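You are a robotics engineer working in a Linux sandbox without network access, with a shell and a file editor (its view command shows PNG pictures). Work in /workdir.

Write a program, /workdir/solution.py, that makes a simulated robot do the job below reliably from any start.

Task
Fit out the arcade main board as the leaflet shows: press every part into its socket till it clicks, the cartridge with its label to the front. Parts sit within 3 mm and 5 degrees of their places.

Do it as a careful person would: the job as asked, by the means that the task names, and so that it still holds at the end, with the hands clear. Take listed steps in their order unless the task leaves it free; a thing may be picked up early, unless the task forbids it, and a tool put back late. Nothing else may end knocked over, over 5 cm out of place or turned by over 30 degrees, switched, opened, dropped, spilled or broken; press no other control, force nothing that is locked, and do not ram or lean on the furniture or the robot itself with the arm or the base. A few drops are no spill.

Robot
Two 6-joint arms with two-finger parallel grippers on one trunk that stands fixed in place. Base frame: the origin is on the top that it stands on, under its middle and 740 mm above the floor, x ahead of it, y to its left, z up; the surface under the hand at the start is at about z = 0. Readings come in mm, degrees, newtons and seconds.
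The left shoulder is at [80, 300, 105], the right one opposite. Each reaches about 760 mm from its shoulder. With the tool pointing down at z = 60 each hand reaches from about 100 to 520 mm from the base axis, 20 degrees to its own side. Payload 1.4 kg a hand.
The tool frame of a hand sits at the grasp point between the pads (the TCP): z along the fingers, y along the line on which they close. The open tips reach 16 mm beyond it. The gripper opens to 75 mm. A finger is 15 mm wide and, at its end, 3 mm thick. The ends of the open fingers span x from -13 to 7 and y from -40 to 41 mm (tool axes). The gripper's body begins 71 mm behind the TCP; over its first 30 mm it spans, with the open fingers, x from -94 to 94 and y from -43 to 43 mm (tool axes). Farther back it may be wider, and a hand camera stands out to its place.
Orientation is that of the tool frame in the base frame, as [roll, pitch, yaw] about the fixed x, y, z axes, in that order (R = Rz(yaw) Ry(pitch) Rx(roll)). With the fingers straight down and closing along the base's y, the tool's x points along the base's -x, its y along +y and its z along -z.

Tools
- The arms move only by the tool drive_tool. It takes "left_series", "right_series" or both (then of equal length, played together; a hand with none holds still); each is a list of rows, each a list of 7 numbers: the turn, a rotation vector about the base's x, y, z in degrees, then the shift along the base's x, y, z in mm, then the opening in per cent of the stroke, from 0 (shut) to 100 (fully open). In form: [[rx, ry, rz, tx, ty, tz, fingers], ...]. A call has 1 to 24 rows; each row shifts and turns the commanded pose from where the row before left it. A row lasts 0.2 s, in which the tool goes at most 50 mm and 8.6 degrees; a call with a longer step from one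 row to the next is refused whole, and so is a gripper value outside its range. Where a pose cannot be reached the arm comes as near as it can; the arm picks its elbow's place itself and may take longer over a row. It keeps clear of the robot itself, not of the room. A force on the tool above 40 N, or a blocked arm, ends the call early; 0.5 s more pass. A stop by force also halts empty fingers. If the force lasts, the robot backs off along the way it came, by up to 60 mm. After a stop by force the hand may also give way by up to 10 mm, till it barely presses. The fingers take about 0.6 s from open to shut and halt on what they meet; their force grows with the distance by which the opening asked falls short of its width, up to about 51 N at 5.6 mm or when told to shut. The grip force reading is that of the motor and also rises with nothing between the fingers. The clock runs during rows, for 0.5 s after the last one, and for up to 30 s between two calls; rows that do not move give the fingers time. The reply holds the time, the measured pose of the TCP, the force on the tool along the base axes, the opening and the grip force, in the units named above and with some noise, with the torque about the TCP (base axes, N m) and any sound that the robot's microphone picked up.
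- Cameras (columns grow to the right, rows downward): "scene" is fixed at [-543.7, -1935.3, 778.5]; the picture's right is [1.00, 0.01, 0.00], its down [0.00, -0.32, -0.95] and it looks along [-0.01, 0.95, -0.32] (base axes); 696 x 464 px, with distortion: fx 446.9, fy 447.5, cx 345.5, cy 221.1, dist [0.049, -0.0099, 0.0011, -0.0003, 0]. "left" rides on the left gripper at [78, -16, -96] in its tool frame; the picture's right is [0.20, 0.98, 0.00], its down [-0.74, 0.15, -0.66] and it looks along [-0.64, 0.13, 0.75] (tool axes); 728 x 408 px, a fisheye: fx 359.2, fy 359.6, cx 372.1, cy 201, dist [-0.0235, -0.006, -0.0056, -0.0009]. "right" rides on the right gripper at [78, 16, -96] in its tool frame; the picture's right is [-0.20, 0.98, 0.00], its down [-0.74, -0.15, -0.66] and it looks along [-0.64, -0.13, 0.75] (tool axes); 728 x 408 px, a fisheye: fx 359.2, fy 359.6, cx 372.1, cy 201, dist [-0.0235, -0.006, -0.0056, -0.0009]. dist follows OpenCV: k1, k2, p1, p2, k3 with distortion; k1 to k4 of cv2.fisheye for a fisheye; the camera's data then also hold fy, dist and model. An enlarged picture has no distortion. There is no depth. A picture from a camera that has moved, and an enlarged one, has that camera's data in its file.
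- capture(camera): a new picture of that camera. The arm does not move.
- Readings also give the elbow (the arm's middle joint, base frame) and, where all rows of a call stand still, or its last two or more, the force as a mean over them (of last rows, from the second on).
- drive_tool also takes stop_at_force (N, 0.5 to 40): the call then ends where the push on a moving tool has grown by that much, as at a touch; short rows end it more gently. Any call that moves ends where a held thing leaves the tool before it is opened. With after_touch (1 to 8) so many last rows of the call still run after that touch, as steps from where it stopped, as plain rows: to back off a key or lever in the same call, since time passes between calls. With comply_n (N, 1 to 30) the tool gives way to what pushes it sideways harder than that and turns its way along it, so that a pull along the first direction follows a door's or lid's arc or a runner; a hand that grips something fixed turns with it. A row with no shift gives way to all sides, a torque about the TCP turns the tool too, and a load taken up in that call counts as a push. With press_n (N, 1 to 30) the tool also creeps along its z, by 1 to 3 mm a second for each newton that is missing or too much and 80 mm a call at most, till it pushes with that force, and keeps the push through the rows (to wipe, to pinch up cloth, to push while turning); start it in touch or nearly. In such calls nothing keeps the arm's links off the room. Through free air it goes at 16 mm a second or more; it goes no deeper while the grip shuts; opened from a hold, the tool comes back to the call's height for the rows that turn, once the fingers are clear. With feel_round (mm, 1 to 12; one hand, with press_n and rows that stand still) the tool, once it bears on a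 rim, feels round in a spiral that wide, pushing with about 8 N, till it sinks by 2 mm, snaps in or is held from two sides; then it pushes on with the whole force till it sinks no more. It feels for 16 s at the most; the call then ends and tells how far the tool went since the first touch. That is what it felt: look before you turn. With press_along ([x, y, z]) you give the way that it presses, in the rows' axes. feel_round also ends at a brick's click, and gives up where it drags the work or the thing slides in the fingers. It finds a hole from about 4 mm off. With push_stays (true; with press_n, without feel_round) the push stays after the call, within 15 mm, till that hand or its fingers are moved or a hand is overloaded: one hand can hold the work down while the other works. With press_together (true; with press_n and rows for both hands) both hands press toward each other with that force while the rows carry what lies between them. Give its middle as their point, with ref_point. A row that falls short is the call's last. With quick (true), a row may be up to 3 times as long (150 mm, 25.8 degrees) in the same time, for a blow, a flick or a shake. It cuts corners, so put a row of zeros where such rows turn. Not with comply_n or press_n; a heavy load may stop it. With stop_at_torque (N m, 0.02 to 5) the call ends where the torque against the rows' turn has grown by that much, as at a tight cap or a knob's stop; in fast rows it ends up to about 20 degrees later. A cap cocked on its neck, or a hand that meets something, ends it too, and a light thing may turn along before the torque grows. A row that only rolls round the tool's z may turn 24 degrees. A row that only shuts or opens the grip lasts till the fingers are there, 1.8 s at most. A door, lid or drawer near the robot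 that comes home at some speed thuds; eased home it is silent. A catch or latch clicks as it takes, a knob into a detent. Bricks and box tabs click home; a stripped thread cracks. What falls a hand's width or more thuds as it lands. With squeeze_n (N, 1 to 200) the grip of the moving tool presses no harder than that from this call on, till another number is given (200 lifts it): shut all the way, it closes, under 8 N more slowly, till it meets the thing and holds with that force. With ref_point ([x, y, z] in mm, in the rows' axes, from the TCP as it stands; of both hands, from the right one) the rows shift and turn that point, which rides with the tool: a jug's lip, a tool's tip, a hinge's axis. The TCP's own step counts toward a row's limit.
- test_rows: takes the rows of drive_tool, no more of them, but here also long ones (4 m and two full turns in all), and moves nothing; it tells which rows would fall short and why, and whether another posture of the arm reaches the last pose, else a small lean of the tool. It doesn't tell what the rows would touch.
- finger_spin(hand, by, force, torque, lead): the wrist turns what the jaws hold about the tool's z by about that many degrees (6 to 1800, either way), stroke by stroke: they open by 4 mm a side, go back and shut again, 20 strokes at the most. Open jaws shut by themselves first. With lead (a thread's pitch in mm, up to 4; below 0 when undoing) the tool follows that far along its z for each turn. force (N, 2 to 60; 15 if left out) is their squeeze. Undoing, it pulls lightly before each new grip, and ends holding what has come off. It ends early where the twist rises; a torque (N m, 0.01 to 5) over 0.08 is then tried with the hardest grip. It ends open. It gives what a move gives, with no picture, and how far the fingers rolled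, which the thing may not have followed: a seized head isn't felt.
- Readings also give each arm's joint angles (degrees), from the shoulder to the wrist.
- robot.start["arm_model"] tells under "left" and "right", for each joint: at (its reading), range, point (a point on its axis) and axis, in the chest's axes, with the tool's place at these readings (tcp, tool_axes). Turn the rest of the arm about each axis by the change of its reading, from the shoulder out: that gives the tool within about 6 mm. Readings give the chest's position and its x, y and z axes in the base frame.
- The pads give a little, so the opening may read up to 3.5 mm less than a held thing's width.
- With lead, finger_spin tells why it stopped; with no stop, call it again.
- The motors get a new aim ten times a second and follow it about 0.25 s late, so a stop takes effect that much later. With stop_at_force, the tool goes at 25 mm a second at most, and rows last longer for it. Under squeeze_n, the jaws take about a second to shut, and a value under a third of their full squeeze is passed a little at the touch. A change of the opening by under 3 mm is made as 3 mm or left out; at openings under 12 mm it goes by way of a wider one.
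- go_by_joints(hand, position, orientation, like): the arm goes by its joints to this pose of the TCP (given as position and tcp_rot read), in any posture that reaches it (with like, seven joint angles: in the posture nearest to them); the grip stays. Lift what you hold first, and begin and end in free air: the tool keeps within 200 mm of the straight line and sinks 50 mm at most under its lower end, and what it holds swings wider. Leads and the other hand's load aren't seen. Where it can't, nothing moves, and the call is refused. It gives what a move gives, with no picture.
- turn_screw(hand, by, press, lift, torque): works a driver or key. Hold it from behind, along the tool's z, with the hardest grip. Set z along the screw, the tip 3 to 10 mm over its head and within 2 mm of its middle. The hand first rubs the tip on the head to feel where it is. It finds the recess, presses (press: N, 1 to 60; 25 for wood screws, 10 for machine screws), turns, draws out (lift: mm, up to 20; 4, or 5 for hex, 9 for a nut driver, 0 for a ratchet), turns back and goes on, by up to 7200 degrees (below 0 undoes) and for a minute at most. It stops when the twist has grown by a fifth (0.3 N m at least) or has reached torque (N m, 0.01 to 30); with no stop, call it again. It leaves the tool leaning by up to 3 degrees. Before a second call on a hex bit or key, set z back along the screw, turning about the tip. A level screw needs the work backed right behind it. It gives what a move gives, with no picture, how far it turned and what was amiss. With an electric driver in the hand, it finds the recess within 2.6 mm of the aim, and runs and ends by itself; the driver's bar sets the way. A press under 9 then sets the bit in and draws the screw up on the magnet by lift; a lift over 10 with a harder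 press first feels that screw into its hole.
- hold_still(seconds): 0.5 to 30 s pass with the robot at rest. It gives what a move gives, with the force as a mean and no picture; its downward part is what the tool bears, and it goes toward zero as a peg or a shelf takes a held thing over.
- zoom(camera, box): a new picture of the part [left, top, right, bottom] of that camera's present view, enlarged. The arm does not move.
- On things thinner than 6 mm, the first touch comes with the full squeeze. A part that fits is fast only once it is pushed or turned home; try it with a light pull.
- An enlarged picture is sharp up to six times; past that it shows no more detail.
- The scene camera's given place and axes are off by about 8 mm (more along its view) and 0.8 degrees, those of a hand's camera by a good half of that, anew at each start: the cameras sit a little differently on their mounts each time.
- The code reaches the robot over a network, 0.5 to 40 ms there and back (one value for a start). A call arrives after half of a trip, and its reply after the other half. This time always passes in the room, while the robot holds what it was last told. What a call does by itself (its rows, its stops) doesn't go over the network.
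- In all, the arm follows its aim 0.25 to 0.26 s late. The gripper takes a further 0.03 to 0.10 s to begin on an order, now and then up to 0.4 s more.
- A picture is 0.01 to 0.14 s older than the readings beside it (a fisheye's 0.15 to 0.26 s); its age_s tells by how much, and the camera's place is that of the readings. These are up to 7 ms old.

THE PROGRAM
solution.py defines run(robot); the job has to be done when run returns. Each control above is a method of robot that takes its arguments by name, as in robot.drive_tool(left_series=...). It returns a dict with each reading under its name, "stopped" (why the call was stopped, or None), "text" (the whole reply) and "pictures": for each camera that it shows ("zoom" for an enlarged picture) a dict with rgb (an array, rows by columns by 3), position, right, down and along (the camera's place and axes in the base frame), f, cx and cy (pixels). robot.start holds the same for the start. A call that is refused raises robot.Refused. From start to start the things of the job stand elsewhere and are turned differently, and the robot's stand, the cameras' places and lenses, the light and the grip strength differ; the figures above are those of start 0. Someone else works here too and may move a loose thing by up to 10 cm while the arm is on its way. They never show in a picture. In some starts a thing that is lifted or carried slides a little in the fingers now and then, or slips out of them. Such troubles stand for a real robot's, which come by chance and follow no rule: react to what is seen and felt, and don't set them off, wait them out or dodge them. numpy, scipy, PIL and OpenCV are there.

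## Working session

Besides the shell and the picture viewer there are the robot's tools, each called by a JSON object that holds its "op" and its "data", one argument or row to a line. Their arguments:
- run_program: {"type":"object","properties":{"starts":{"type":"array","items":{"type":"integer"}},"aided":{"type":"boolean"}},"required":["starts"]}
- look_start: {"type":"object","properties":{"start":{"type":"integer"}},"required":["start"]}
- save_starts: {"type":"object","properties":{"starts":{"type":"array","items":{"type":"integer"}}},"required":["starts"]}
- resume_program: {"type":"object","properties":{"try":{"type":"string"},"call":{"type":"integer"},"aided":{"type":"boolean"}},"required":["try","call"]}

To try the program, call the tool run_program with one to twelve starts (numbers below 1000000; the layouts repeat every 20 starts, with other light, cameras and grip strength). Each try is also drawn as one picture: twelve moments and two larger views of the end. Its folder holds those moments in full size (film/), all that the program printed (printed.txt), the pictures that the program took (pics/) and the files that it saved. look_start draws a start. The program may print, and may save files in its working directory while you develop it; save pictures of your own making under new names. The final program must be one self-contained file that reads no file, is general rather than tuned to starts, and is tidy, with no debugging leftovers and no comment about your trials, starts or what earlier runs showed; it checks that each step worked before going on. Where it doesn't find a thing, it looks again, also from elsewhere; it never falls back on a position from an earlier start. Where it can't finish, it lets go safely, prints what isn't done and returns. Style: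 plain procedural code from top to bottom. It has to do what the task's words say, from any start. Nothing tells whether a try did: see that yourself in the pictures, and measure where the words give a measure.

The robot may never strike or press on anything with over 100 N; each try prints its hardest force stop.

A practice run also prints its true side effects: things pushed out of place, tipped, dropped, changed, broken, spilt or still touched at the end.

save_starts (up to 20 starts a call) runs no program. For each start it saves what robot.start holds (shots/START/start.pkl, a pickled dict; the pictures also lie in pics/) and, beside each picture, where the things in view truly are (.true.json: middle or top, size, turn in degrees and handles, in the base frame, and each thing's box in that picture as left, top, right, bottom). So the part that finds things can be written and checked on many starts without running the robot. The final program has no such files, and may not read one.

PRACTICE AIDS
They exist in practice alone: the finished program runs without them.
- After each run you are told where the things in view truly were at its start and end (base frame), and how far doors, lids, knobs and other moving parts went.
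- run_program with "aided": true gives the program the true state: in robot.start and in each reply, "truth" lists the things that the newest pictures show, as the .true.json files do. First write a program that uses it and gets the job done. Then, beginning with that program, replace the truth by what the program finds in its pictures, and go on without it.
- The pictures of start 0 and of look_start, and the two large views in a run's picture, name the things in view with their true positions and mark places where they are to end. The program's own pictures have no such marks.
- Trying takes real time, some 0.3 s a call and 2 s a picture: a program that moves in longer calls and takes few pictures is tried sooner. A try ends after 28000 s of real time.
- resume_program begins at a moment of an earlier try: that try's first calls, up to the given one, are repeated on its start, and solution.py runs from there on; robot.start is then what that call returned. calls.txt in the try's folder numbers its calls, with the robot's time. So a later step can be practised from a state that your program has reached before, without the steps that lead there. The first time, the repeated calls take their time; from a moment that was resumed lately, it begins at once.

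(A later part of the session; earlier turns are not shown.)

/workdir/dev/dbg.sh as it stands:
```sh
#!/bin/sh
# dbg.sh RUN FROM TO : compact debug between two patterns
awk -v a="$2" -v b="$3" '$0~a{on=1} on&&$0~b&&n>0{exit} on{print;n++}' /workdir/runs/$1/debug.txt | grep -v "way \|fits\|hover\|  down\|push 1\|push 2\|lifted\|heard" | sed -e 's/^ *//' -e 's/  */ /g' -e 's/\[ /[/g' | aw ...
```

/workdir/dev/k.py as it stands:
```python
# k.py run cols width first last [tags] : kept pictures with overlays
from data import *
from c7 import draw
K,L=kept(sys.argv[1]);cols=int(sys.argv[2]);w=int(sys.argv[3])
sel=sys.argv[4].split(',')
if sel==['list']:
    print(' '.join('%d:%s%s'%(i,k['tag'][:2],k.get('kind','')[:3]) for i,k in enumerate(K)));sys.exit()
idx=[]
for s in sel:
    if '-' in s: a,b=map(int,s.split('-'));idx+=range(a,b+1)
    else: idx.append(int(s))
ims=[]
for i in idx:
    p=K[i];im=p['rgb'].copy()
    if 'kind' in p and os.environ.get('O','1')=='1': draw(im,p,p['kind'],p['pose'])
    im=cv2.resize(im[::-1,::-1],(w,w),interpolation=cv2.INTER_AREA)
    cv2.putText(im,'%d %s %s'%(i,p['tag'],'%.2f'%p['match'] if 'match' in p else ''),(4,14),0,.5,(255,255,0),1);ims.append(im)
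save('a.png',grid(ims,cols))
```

{"op": "run_program", "data": {
  "starts": [84,77,65,66,67,68,69,71]
}}

```text
start 84: the program ran to its end; ended at 1148 s after 556 calls; force stops 0; side effects: none; picture: runs/031_start84/film.png
truly, at the start (base frame, mm): arcade main board middle [300.0, -153.0, 16.0], turned -178.0 degrees; volume knob middle [356.0, -452.0, 14.0], turned 45.0 degrees; large heat sink middle [311.0, 83.0, 17.0], turned 165.0 degrees; memory card middle [387.0, 166.0, 21.0], turned -97.0 degrees; memory card middle [331.0, 173.0, 21.0], turned -97.0 degrees; sound card middle [273.0, 186.0, 23.0], turned -97.0 degrees; blue relay middle [280.0, -351.0, 20.0], turned 37.0 degrees; blue relay middle [260.0, -395.0, 20.0], turned -90.0 degrees; blue relay middle [260.0, -443.0, 20.0], turned -90.0 degrees; red fuse middle [345.0, -398.0, 16.0], turned -98.0 degrees; orange fuse middle [321.0, -351.0, 16.0], turned -123.0 degrees; terminal plug middle [370.0, -347.0, 17.0], turned -90.0 degrees; terminal plug middle [370.0, -395.0, 17.0], turned -90.0 degrees; wireless dongle middle [308.0, -443.0, 23.0], turned -90.0 degrees; game cartridge middle [356.0, 88.0, 36.0], turned -97.0 degrees; yellow t-shirt middle [299.0, 367.0, 32.0], its own corners (two of the hem, then the upper outer ends) [[295.0, 446.0, 1.0], [303.0, 374.0, 1.0], [201.0, 318.0, 1.0], [376.0, 422.0, 1.0]], the middle of its top edge [277.0, 283.0, 5.0], 20% lying open
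truly, at the end (base frame, mm): arcade main board middle [300.0, -144.0, 16.0], turned -179.0 degrees; volume knob middle [209.0, -86.0, 32.0], turned -102.0 degrees; large heat sink middle [310.0, -141.0, 28.0], turned -179.0 degrees; memory card middle [378.0, -173.0, 32.0], turned -179.0 degrees; memory card middle [379.0, -205.0, 32.0], turned -179.0 degrees; sound card middle [388.0, -135.0, 34.0], turned -179.0 degrees; blue relay middle [397.0, -89.0, 30.0], turned 1.0 degrees; blue relay middle [361.0, -89.0, 30.0], turned -179.0 degrees; blue relay middle [325.0, -90.0, 30.0], turned 1.0 degrees; red fuse middle [287.0, -89.0, 26.0], turned -179.0 degrees; orange fuse middle [253.0, -89.0, 26.0], turned -179.0 degrees; terminal plug middle [205.0, -202.0, 27.0], turned -179.0 degrees; terminal plug middle [204.0, -160.0, 27.0], turned -179.0 degrees; wireless dongle middle [203.0, -120.0, 34.0], turned -179.0 degrees; game cartridge middle [277.0, -203.0, 47.0], turned -179.0 degrees; yellow t-shirt middle [299.0, 367.0, 32.0], its own corners (two of the hem, then the upper outer ends) [[295.0, 446.0, 1.0], [303.0, 374.0, 1.0], [201.0, 318.0, 1.0], [376.0, 422.0, 1.0]], the middle of its top edge [277.0, 283.0, 5.0], 20% lying open
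All parts have clicked home.
pecks  | slips 1 stops 0 calls 556 pics 177

start 77: the program ran to its end; ended at 962 s after 485 calls; force stops 0; side effects: none; picture: runs/031_start77/film.png
truly, at the start (base frame, mm): arcade main board middle [312.0, -39.0, 16.0], turned -84.0 degrees; volume knob middle [370.0, -343.0, 14.0], turned -90.0 degrees; large heat sink middle [278.0, 204.0, 17.0], turned -94.0 degrees; memory card middle [394.0, 274.0, 21.0], turned -94.0 degrees; memory card middle [338.0, 278.0, 21.0], turned -94.0 degrees; sound card middle [279.0, 288.0, 23.0], turned -94.0 degrees; blue relay middle [260.0, -247.0, 20.0], turned -90.0 degrees; blue relay middle [260.0, -295.0, 20.0], turned -90.0 degrees; blue relay middle [260.0, -343.0, 20.0], turned -90.0 degrees; red fuse middle [308.0, -295.0, 16.0], turned -90.0 degrees; orange fuse middle [308.0, -247.0, 16.0], turned -90.0 degrees; terminal plug middle [370.0, -247.0, 17.0], turned -90.0 degrees; terminal plug middle [342.0, -285.0, 17.0], turned -180.0 degrees; wireless dongle middle [308.0, -343.0, 23.0], turned -90.0 degrees; game cartridge middle [367.0, 195.0, 36.0], turned -94.0 degrees; card tray middle [326.0, 243.0, 7.0], turned -94.0 degrees
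truly, at the end (base frame, mm): arcade main board middle [312.0, -39.0, 16.0], turned -84.0 degrees; volume knob middle [261.0, -135.0, 32.0], turned 96.0 degrees; large heat sink middle [308.0, -30.0, 28.0], turned -84.0 degrees; memory card middle [366.0, 45.0, 32.0], turned -84.0 degrees; memory card middle [334.0, 41.0, 32.0], turned -84.0 degrees; sound card middle [296.0, 48.0, 34.0], turned -84.0 degrees; blue relay middle [249.0, 53.0, 31.0], turned -84.0 degrees; blue relay middle [256.0, -19.0, 30.0], turned -84.0 degrees; blue relay middle [252.0, 17.0, 30.0], turned -85.0 degrees; red fuse middle [258.0, -57.0, 26.0], turned -85.0 degrees; orange fuse middle [261.0, -90.0, 26.0], turned -85.0 degrees; terminal plug middle [336.0, -133.0, 27.0], turned -85.0 degrees; terminal plug middle [377.0, -129.0, 28.0], turned 95.0 degrees; wireless dongle middle [296.0, -137.0, 33.0], turned -85.0 degrees; game cartridge middle [372.0, -57.0, 47.0], turned -84.0 degrees; yellow t-shirt middle [299.0, 467.0, 32.0], its own corners (two of the hem, then the upper outer ends) [[295.0, 546.0, 1.0], [303.0, 474.0, 1.0], [201.0, 418.0, 1.0], [376.0, 522.0, 1.0]], the middle of its top edge [277.0, 383.0, 5.0], 20% lying open
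All parts have clicked home.
pecks  | slips 1 stops 0 calls 485 pics 168

start 65: the program ran to its end; ended at 978 s after 490 calls; force stops 0; side effects: none; picture: runs/031_start65/film.png
truly, at the start (base frame, mm): arcade main board middle [321.0, 38.0, 16.0], turned -89.0 degrees; volume knob middle [370.0, -243.0, 14.0], turned -90.0 degrees; large heat sink middle [274.0, 302.0, 17.0], turned -90.0 degrees; memory card middle [385.0, 380.0, 21.0], turned -90.0 degrees; memory card middle [329.0, 380.0, 21.0], turned -90.0 degrees; sound card middle [269.0, 386.0, 23.0], turned -90.0 degrees; blue relay middle [260.0, -147.0, 20.0], turned -90.0 degrees; blue relay middle [260.0, -195.0, 20.0], turned -90.0 degrees; blue relay middle [260.0, -243.0, 20.0], turned -90.0 degrees; red fuse middle [308.0, -195.0, 16.0], turned -90.0 degrees; orange fuse middle [341.0, -217.0, 16.0], turned -2.0 degrees; terminal plug middle [337.0, -181.0, 17.0], turned -68.0 degrees; terminal plug middle [370.0, -195.0, 17.0], turned -90.0 degrees; wireless dongle middle [308.0, -243.0, 23.0], turned -90.0 degrees; game cartridge middle [364.0, 299.0, 36.0], turned -90.0 degrees; card tray middle [319.0, 344.0, 7.0], turned -90.0 degrees
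truly, at the end (base frame, mm): arcade main board middle [321.0, 38.0, 16.0], turned -89.0 degrees; volume knob middle [263.0, -53.0, 32.0], turned -119.0 degrees; large heat sink middle [318.0, 48.0, 28.0], turned -89.0 degrees; memory card middle [381.0, 118.0, 32.0], turned -89.0 degrees; memory card middle [349.0, 117.0, 32.0], turned -89.0 degrees; sound card middle [311.0, 126.0, 34.0], turned -89.0 degrees; blue relay middle [265.0, 135.0, 31.0], turned -89.0 degrees; blue relay middle [266.0, 99.0, 31.0], turned -89.0 degrees; blue relay middle [266.0, 63.0, 30.0], turned -89.0 degrees; red fuse middle [265.0, 25.0, 26.0], turned -89.0 degrees; orange fuse middle [266.0, -9.0, 26.0], turned -89.0 degrees; terminal plug middle [379.0, -56.0, 27.0], turned -89.0 degrees; terminal plug middle [337.0, -57.0, 27.0], turned -89.0 degrees; wireless dongle middle [297.0, -58.0, 33.0], turned -89.0 degrees; game cartridge middle [379.0, 16.0, 47.0], turned -89.0 degrees; card tray middle [319.0, 344.0, 7.0], turned -90.0 degrees
All parts have clicked home.
pecks 5 A:0/6- 5 A:1/22 | slips 1 stops 0 calls 490 pics 172

start 66: the program ran to its end; ended at 1086 s after 548 calls; force stops 0; side effects: none; picture: runs/031_start66/film.png
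truly, at the start (base frame, mm): arcade main board middle [376.0, -30.0, 16.0], turned 83.0 degrees; volume knob middle [420.0, -343.0, 14.0], turned -90.0 degrees; large heat sink middle [324.0, 197.0, 17.0], turned -88.0 degrees; memory card middle [433.0, 278.0, 21.0], turned -88.0 degrees; memory card middle [377.0, 277.0, 21.0], turned -88.0 degrees; sound card middle [317.0, 281.0, 23.0], turned -88.0 degrees; blue relay middle [310.0, -247.0, 20.0], turned -90.0 degrees; blue relay middle [310.0, -295.0, 20.0], turned -90.0 degrees; blue relay middle [310.0, -343.0, 20.0], turned -90.0 degrees; red fuse middle [370.0, -300.0, 16.0], turned -54.0 degrees; orange fuse middle [337.0, -286.0, 16.0], turned -80.0 degrees; terminal plug middle [374.0, -244.0, 17.0], turned -169.0 degrees; terminal plug middle [420.0, -295.0, 17.0], turned -90.0 degrees; wireless dongle middle [358.0, -343.0, 23.0], turned -90.0 degrees; game cartridge middle [414.0, 197.0, 36.0], turned -88.0 degrees; component tray middle [370.0, -295.0, 7.0], turned -90.0 degrees
truly, at the end (base frame, mm): arcade main board middle [380.0, -27.0, 16.0], turned 82.0 degrees; volume knob middle [452.0, 54.0, 32.0], turned -98.0 degrees; large heat sink middle [382.0, -37.0, 28.0], turned -98.0 degrees; memory card middle [339.0, -100.0, 32.0], turned -98.0 degrees; memory card middle [308.0, -95.0, 32.0], turned -98.0 degrees; sound card middle [376.0, -115.0, 34.0], turned -98.0 degrees; blue relay middle [420.0, -131.0, 31.0], turned -98.0 degrees; blue relay middle [430.0, -60.0, 30.0], turned -98.0 degrees; blue relay middle [425.0, -95.0, 30.0], turned -98.0 degrees; red fuse middle [437.0, -23.0, 26.0], turned -98.0 degrees; orange fuse middle [442.0, 11.0, 26.0], turned -98.0 degrees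; terminal plug middle [380.0, 71.0, 27.0], turned -98.0 degrees; terminal plug middle [338.0, 76.0, 27.0], turned -98.0 degrees; wireless dongle middle [419.0, 65.0, 33.0], turned -98.0 degrees; game cartridge middle [326.0, 5.0, 47.0], turned 82.0 degrees; yellow t-shirt middle [349.0, 467.0, 32.0], its own corners (two of the hem, then the upper outer ends) [[345.0, 546.0, 1.0], [353.0, 474.0, 1.0], [251.0, 418.0, 1.0], [426.0, 522.0, 1.0]], the middle of its top edge [327.0, 383.0, 5.0], 20% lying open
All parts have clicked home.
pecks  | slips 2 stops 0 calls 548 pics 176

start 67: the program ran to its end; ended at 1095 s after 548 calls; force stops 0; side effects: none; picture: runs/031_start67/film.png
truly, at the start (base frame, mm): arcade main board middle [317.0, 34.0, 16.0], turned -3.0 degrees; volume knob middle [370.0, -293.0, 14.0], turned -90.0 degrees; large heat sink middle [275.0, 241.0, 17.0], turned -88.0 degrees; memory card middle [383.0, 324.0, 21.0], turned -88.0 degrees; memory card middle [327.0, 321.0, 21.0], turned -88.0 degrees; sound card middle [267.0, 325.0, 23.0], turned -88.0 degrees; blue relay middle [260.0, -197.0, 20.0], turned -90.0 degrees; blue relay middle [260.0, -245.0, 20.0], turned -90.0 degrees; blue relay middle [260.0, -293.0, 20.0], turned -90.0 degrees; red fuse middle [308.0, -245.0, 16.0], turned -90.0 degrees; orange fuse middle [308.0, -197.0, 16.0], turned -90.0 degrees; terminal plug middle [370.0, -197.0, 17.0], turned -90.0 degrees; terminal plug middle [370.0, -245.0, 17.0], turned -90.0 degrees; wireless dongle middle [308.0, -293.0, 23.0], turned -90.0 degrees; game cartridge middle [365.0, 242.0, 36.0], turned -88.0 degrees; card tray middle [318.0, 285.0, 7.0], turned -88.0 degrees
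truly, at the end (base frame, mm): arcade main board middle [302.0, 36.0, 16.0], turned -1.0 degrees; volume knob middle [391.0, -25.0, 32.0], turned -1.0 degrees; large heat sink middle [292.0, 34.0, 28.0], turned -1.0 degrees; memory card middle [225.0, 100.0, 32.0], turned -1.0 degrees; memory card middle [224.0, 68.0, 32.0], turned -1.0 degrees; sound card middle [214.0, 30.0, 34.0], turned -1.0 degrees; blue relay middle [275.0, -17.0, 30.0], turned -1.0 degrees; blue relay middle [203.0, -16.0, 31.0], turned -2.0 degrees; blue relay middle [239.0, -17.0, 30.0], turned -1.0 degrees; red fuse middle [313.0, -20.0, 26.0], turned -2.0 degrees; orange fuse middle [347.0, -20.0, 26.0], turned -1.0 degrees; terminal plug middle [398.0, 49.0, 27.0], turned -2.0 degrees; terminal plug middle [399.0, 91.0, 28.0], turned -1.0 degrees; wireless dongle middle [397.0, 9.0, 33.0], turned -2.0 degrees; game cartridge middle [327.0, 94.0, 47.0], turned -1.0 degrees; yellow t-shirt middle [299.0, 517.0, 32.0], its own corners (two of the hem, then the upper outer ends) [[295.0, 596.0, 1.0], [303.0, 524.0, 1.0], [201.0, 468.0, 1.0], [376.0, 572.0, 1.0]], the middle of its top edge [277.0, 433.0, 5.0], 20% lying open
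All parts have clicked home.
pecks  | slips 1 stops 1 calls 548 pics 178

start 68: the program ran to its end; ended at 1299 s after 624 calls; force stops 0; side effects: none; picture: runs/031_start68/film.png
truly, at the start (base frame, mm): arcade main board middle [329.0, 20.0, 16.0], turned 78.0 degrees; volume knob middle [420.0, -293.0, 14.0], turned -90.0 degrees; large heat sink middle [318.0, 245.0, 17.0], turned -91.0 degrees; memory card middle [431.0, 320.0, 21.0], turned -91.0 degrees; memory card middle [375.0, 322.0, 21.0], turned -91.0 degrees; sound card middle [316.0, 329.0, 23.0], turned -91.0 degrees; blue relay middle [310.0, -197.0, 20.0], turned -90.0 degrees; blue relay middle [310.0, -245.0, 20.0], turned -90.0 degrees; blue relay middle [310.0, -293.0, 20.0], turned -90.0 degrees; red fuse middle [349.0, -206.0, 16.0], turned 126.0 degrees; orange fuse middle [429.0, -228.0, 16.0], turned -5.0 degrees; terminal plug middle [420.0, -197.0, 17.0], turned -90.0 degrees; terminal plug middle [391.0, -218.0, 17.0], turned -95.0 degrees; wireless dongle middle [358.0, -293.0, 23.0], turned -90.0 degrees; game cartridge middle [408.0, 240.0, 36.0], turned -91.0 degrees; card tray middle [364.0, 286.0, 7.0], turned -91.0 degrees
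truly, at the end (base frame, mm): arcade main board middle [327.0, 26.0, 16.0], turned 78.0 degrees; volume knob middle [404.0, 102.0, 32.0], turned -11.0 degrees; large heat sink middle [328.0, 16.0, 28.0], turned -102.0 degrees; memory card middle [251.0, -38.0, 32.0], turned -101.0 degrees; memory card middle [282.0, -44.0, 32.0], turned -102.0 degrees; sound card middle [318.0, -62.0, 34.0], turned -102.0 degrees; blue relay middle [361.0, -81.0, 30.0], turned -102.0 degrees; blue relay middle [368.0, -46.0, 30.0], turned -102.0 degrees; blue relay middle [375.0, -10.0, 30.0], turned -102.0 degrees; red fuse middle [385.0, 27.0, 26.0], turned -102.0 degrees; orange fuse middle [391.0, 60.0, 26.0], turned 78.0 degrees; terminal plug middle [292.0, 131.0, 27.0], turned -102.0 degrees; terminal plug middle [333.0, 123.0, 27.0], turned -101.0 degrees; wireless dongle middle [372.0, 114.0, 34.0], turned -102.0 degrees; game cartridge middle [275.0, 61.0, 47.0], turned 78.0 degrees; yellow t-shirt middle [349.0, 517.0, 32.0], its own corners (two of the hem, then the upper outer ends) [[345.0, 596.0, 1.0], [353.0, 524.0, 1.0], [251.0, 468.0, 1.0], [426.0, 572.0, 1.0]], the middle of its top edge [327.0, 433.0, 5.0], 20% lying open
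FAILED 10 A held [] call 458
FAILED 10 A held ['right'] call 505
All parts have clicked home.
pecks 10 A:0/6- 10 A:1/22 | slips 2 stops 0 calls 624 pics 199

start 69: the program ran to its end; ended at 1090 s after 553 calls; force stops 0; side effects: none; picture: runs/031_start69/film.png
truly, at the start (base frame, mm): arcade main board middle [372.0, 23.0, 16.0], turned 106.0 degrees; volume knob middle [423.0, -297.0, 14.0], turned -89.0 degrees; large heat sink middle [336.0, 252.0, 17.0], turned -84.0 degrees; memory card middle [439.0, 341.0, 21.0], turned -84.0 degrees; memory card middle [383.0, 335.0, 21.0], turned -84.0 degrees; sound card middle [323.0, 335.0, 23.0], turned -84.0 degrees; blue relay middle [311.0, -203.0, 20.0], turned -89.0 degrees; blue relay middle [312.0, -251.0, 20.0], turned -89.0 degrees; blue relay middle [313.0, -299.0, 20.0], turned -89.0 degrees; red fuse middle [346.0, -270.0, 16.0], turned 27.0 degrees; orange fuse middle [359.0, -202.0, 16.0], turned -89.0 degrees; terminal plug middle [421.0, -201.0, 17.0], turned -89.0 degrees; terminal plug middle [403.0, -261.0, 17.0], turned -77.0 degrees; wireless dongle middle [361.0, -298.0, 23.0], turned -89.0 degrees; game cartridge middle [426.0, 258.0, 36.0], turned -84.0 degrees; card tray middle [377.0, 299.0, 7.0], turned -84.0 degrees
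truly, at the end (base frame, mm): arcade main board middle [372.0, 22.0, 16.0], turned 107.0 degrees; volume knob middle [404.0, 125.0, 32.0], turned -74.0 degrees; large heat sink middle [378.0, 13.0, 28.0], turned -73.0 degrees; memory card middle [366.0, -61.0, 32.0], turned -73.0 degrees; memory card middle [335.0, -71.0, 32.0], turned -73.0 degrees; sound card middle [405.0, -60.0, 34.0], turned -73.0 degrees; blue relay middle [452.0, -56.0, 30.0], turned -73.0 degrees; blue relay middle [442.0, -22.0, 30.0], turned -73.0 degrees; blue relay middle [431.0, 12.0, 31.0], turned -73.0 degrees; red fuse middle [422.0, 50.0, 26.0], turned 107.0 degrees; orange fuse middle [412.0, 82.0, 26.0], turned -73.0 degrees; terminal plug middle [291.0, 98.0, 27.0], turned -73.0 degrees; terminal plug middle [331.0, 110.0, 27.0], turned -73.0 degrees; wireless dongle middle [369.0, 121.0, 33.0], turned -73.0 degrees; game cartridge middle [310.0, 28.0, 47.0], turned 107.0 degrees; yellow t-shirt middle [349.0, 517.0, 32.0], its own corners (two of the hem, then the upper outer ends) [[345.0, 596.0, 1.0], [353.0, 524.0, 1.0], [251.0, 468.0, 1.0], [426.0, 572.0, 1.0]], the middle of its top edge [327.0, 433.0, 5.0], 20% lying open
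All parts have clicked home.
pecks  | slips 1 stops 0 calls 553 pics 177

start 71: the program ran to its end; ended at 1016 s after 518 calls; force stops 0; side effects: none; picture: runs/031_start71/film.png
truly, at the start (base frame, mm): arcade main board middle [362.0, -1.0, 16.0], turned -86.0 degrees; volume knob middle [345.0, -350.0, 14.0], turned 40.0 degrees; large heat sink middle [287.0, 198.0, 17.0], turned -93.0 degrees; memory card middle [402.0, 270.0, 21.0], turned -93.0 degrees; memory card middle [346.0, 273.0, 21.0], turned -93.0 degrees; sound card middle [287.0, 282.0, 23.0], turned -93.0 degrees; blue relay middle [285.0, -236.0, 20.0], turned 52.0 degrees; blue relay middle [260.0, -295.0, 20.0], turned -90.0 degrees; blue relay middle [260.0, -343.0, 20.0], turned -90.0 degrees; red fuse middle [308.0, -295.0, 16.0], turned -90.0 degrees; orange fuse middle [341.0, -295.0, 16.0], turned -67.0 degrees; terminal plug middle [370.0, -247.0, 17.0], turned -90.0 degrees; terminal plug middle [329.0, -253.0, 17.0], turned 59.0 degrees; wireless dongle middle [308.0, -343.0, 23.0], turned -90.0 degrees; game cartridge middle [377.0, 190.0, 36.0], turned -93.0 degrees; card tray middle [334.0, 238.0, 7.0], turned -93.0 degrees
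truly, at the end (base frame, mm): arcade main board middle [363.0, -4.0, 16.0], turned -86.0 degrees; volume knob middle [311.0, -98.0, 32.0], turned 136.0 degrees; large heat sink middle [360.0, 6.0, 28.0], turned -85.0 degrees; memory card middle [419.0, 79.0, 32.0], turned -86.0 degrees; memory card middle [387.0, 76.0, 32.0], turned -86.0 degrees; sound card middle [349.0, 83.0, 34.0], turned -86.0 degrees; blue relay middle [302.0, 90.0, 30.0], turned 95.0 degrees; blue relay middle [305.0, 54.0, 30.0], turned -85.0 degrees; blue relay middle [308.0, 18.0, 30.0], turned -86.0 degrees; red fuse middle [309.0, -20.0, 26.0], turned -86.0 degrees; orange fuse middle [311.0, -54.0, 26.0], turned -86.0 degrees; terminal plug middle [427.0, -95.0, 27.0], turned -86.0 degrees; terminal plug middle [385.0, -99.0, 27.0], turned 94.0 degrees; wireless dongle middle [345.0, -102.0, 33.0], turned -86.0 degrees; game cartridge middle [423.0, -23.0, 47.0], turned -86.0 degrees; yellow t-shirt middle [299.0, 467.0, 32.0], its own corners (two of the hem, then the upper outer ends) [[295.0, 546.0, 1.0], [303.0, 474.0, 1.0], [201.0, 418.0, 1.0], [376.0, 522.0, 1.0]], the middle of its top edge [277.0, 383.0, 5.0], 20% lying open
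All parts have clicked home.
pecks  | slips 1 stops 0 calls 518 pics 170
```

```bash
cd /workdir/dev; grep -B3 -A3 DRIVE ../runs/031_start67/debug.txt | cut -c1-200; grep "found" ../runs/031_start68/debug.txt | grep -v nested; ./dbg.sh 031_start68 "^10 A" "^XXX"
```

```text
      [6] board
      [7] board
      [8] board
   DRIVE ["left joints allow a turn about the tool's z of: [80.0, -150.0]", 'stops so far: 1', 'stopped in row 3 (left hand): the arm was blocked; the commanded pose is now the measured one']
    slide 0.84 [-2. -5.  0.] [ -2.  -11.3   0. ] -0.09 [-0.6  0.1 -1.2  6.7 53.5 -0.6] 45.6
      [9] board
SLIDE [308.  38.] [290. -40.] [294. -22.] -2
  found plug [ 394.  -221.7    5. ] heading 84 tilt 0 
  found orange fuse [ 430.4 -233.1    5. ] heading -5 tilt 0 
  found red fuse [ 349.4 -212.6    7.1] heading 125 tilt 14 
  found red fuse [ 352.6 -210.4   11.5] heading -60 tilt 81 
  found red fuse [ 351.8 -210.    15. ] heading -60 tilt 110 
  found red fuse [ 353.7 -210.3    8.5] heading -60 tilt 88 
  found red fuse [ 353.7 -210.1    7.6] heading -60 tilt 86 
 10 A 14 ('10 A', 'right', 0, 0) call 455
[128] standing 0.24 [0. 0. -0.1 -2.8 -6.3 -0. ] z 7.1
 FAILED 10 A
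[131] found red fuse [352.6 -210.4 11.5] heading -60 tilt 81 
[134] found red fuse [351.8 -210. 15. ] heading -60 tilt 110 
 10 A 117 ('10 A', 'left', 2, 0) FIRST call 473
 meeting 22
[135] standing 0.59 [-0.4 -0.1 0.1 1.6 0.2 -0.1] z 14.9
[136] standing 0.48 [-0.2 -0.3 0.5 -2.4 0. -0. ] z 14.8
[137] standing 0.50 [-0.2 0.2 -0.4 0.5 0.2 -0. ] z 14.8
 miss [-1.5 0.1 0.3]
[138] held 0.45 [-0. 0. 0. -0.4 0.6 -0. ] 0.55 [0. 4.2 0. 0.2 0.8 -0.8] SLIP 17.7
[139] held 0.58 [0. 0.1 -0. -0. 0. 0. ] 0.59 [0. 1.1 -0. 0.1 0.1 -0.1] 17.7
[140] offered 0.68 [-0.6 -2.2 0.7 -0.1 -5.3 4.4]
[141] offered 0.62 [-0.9 -0.1 -0.1 -3.8 0.9 7.8]
[142] offered 0.45 [-0.1 -0.1 -0.1 -0.4 0.2 0.8]
[143] offered 0.29 [-0.2 -0. 0. -0.7 -0.1 -0.4]
 miss [-3.3 1. 2.6]
[144] offered 0.26 [-0.1 0. 0.1 -0.6 1.4 -0.7]
 FAILED 10 A
[147] found red fuse [353.7 -210.3 8.5] heading -60 tilt 88 
[150] found red fuse [353.7 -210.1 7.6] heading -60 tilt 86 
 10 A 140 ('10 A', 'left', 2, -10) FIRST call 526
 meeting 18
[151] standing 0.58 [-0.1 -0.2 -0.2 0. 0.8 0. ] z 7.6
[152] standing 0.54 [0. -0.3 0.1 0.1 -0.4 0. ] z 7.6
[153] standing 0.56 [-0. -0.2 -0.2 0.2 0.6 -0. ] z 7.6
 miss [0.2 0.2 1.8]
[154] standing 0.55 [0. -0.1 -0.1 -0.1 0.1 -0. ] z 7.6
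 miss [0.1 0.1 1.8]
[155] standing 0.55 [-0. -0.1 -0.1 0.3 -0.1 -0.1] z 7.5
 miss [-0. 0.1 1.9]
[156] standing 0.55 [-0. -0.1 -0.2 0.3 -0.3 -0. ] z 7.4
 miss [-0. 0.2 1.8]
[157] held 0.55 [-0. 0.2 0. -0.6 0.4 0. ] 0.51 [-0. -4.2 -0. 0.2 0.6 -2.8] 17.7
[158] held 0.56 [-0. -0. 0. 0. 0. -0.] 0.56 [0. -6.8 -0. 0.3 0.1 -2.5] 17.7
[159] offered 0.63 [3.1 0.4 -0.5 -3.2 7.8 -0.7]
[160] offered 0.63 [-2.3 0.8 -0.4 5.3 -2. -9.7]
[161] offered 0.58 [-0.6 -0.1 -0.1 0.2 -0.1 -0. ]
[162] offered 0.67 [-0. 0.1 0.1 0.6 -0. 0.6]
 miss [1.4 -0.3 0.9]
[163] held 0.52 [0. -0.2 -0. -0.7 -1.7 0. ] 0.55 [-0. -0.6 -0. -2.1 -1.4 2.2] 4.9
[165] held 0.50 [0. 0.3 -0. -0.1 0. -0. ] 0.51 [0. 1.2 -0. 0.2 -0. -0.1] 4.9
[167] held 0.49 [-0. 0.3 -0. 0.1 -0. -0. ] 0.50 [-0. 1.6 -0. 0.2 0.1 0.7] 4.9
[168] push 6 [4.2 1.2 9.8] of 7.0 [0.2, 0.0, 6.1]
[170] rest [5.1 0.2 10.4] attempt 0 
[171] held 0.55 [-0. 0.3 0. -0. 0.1 -0. ] 0.55 [-0. 1.7 0. 0.3 0.1 0.2] 5.1
[174] push 6 [3.1 1.2 7.8] of 7.0 [-0.4, 0.7, 4.3]
 rest [4. 0.4 2.5] attempt 1 CLICK
 board grip 6 right
[177] slide 1.00 [-1.7 -0.7 0. ] [12.6 2.9 0. ] -0.21 [-0.1 0.6 -0.1 -125.9 -27.7 0.1] 45.6
[178] RETURN [340. 20.] [332. 22.] 78 [-3. 5.]
```

```bash
cd /workdir/dev; python3 k.py 031_start68 5 320 128,132,133,134,135,137,138,140,141,142,143,156,158,159,160,161,162,163,167,171
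```

```text
(no output)
```

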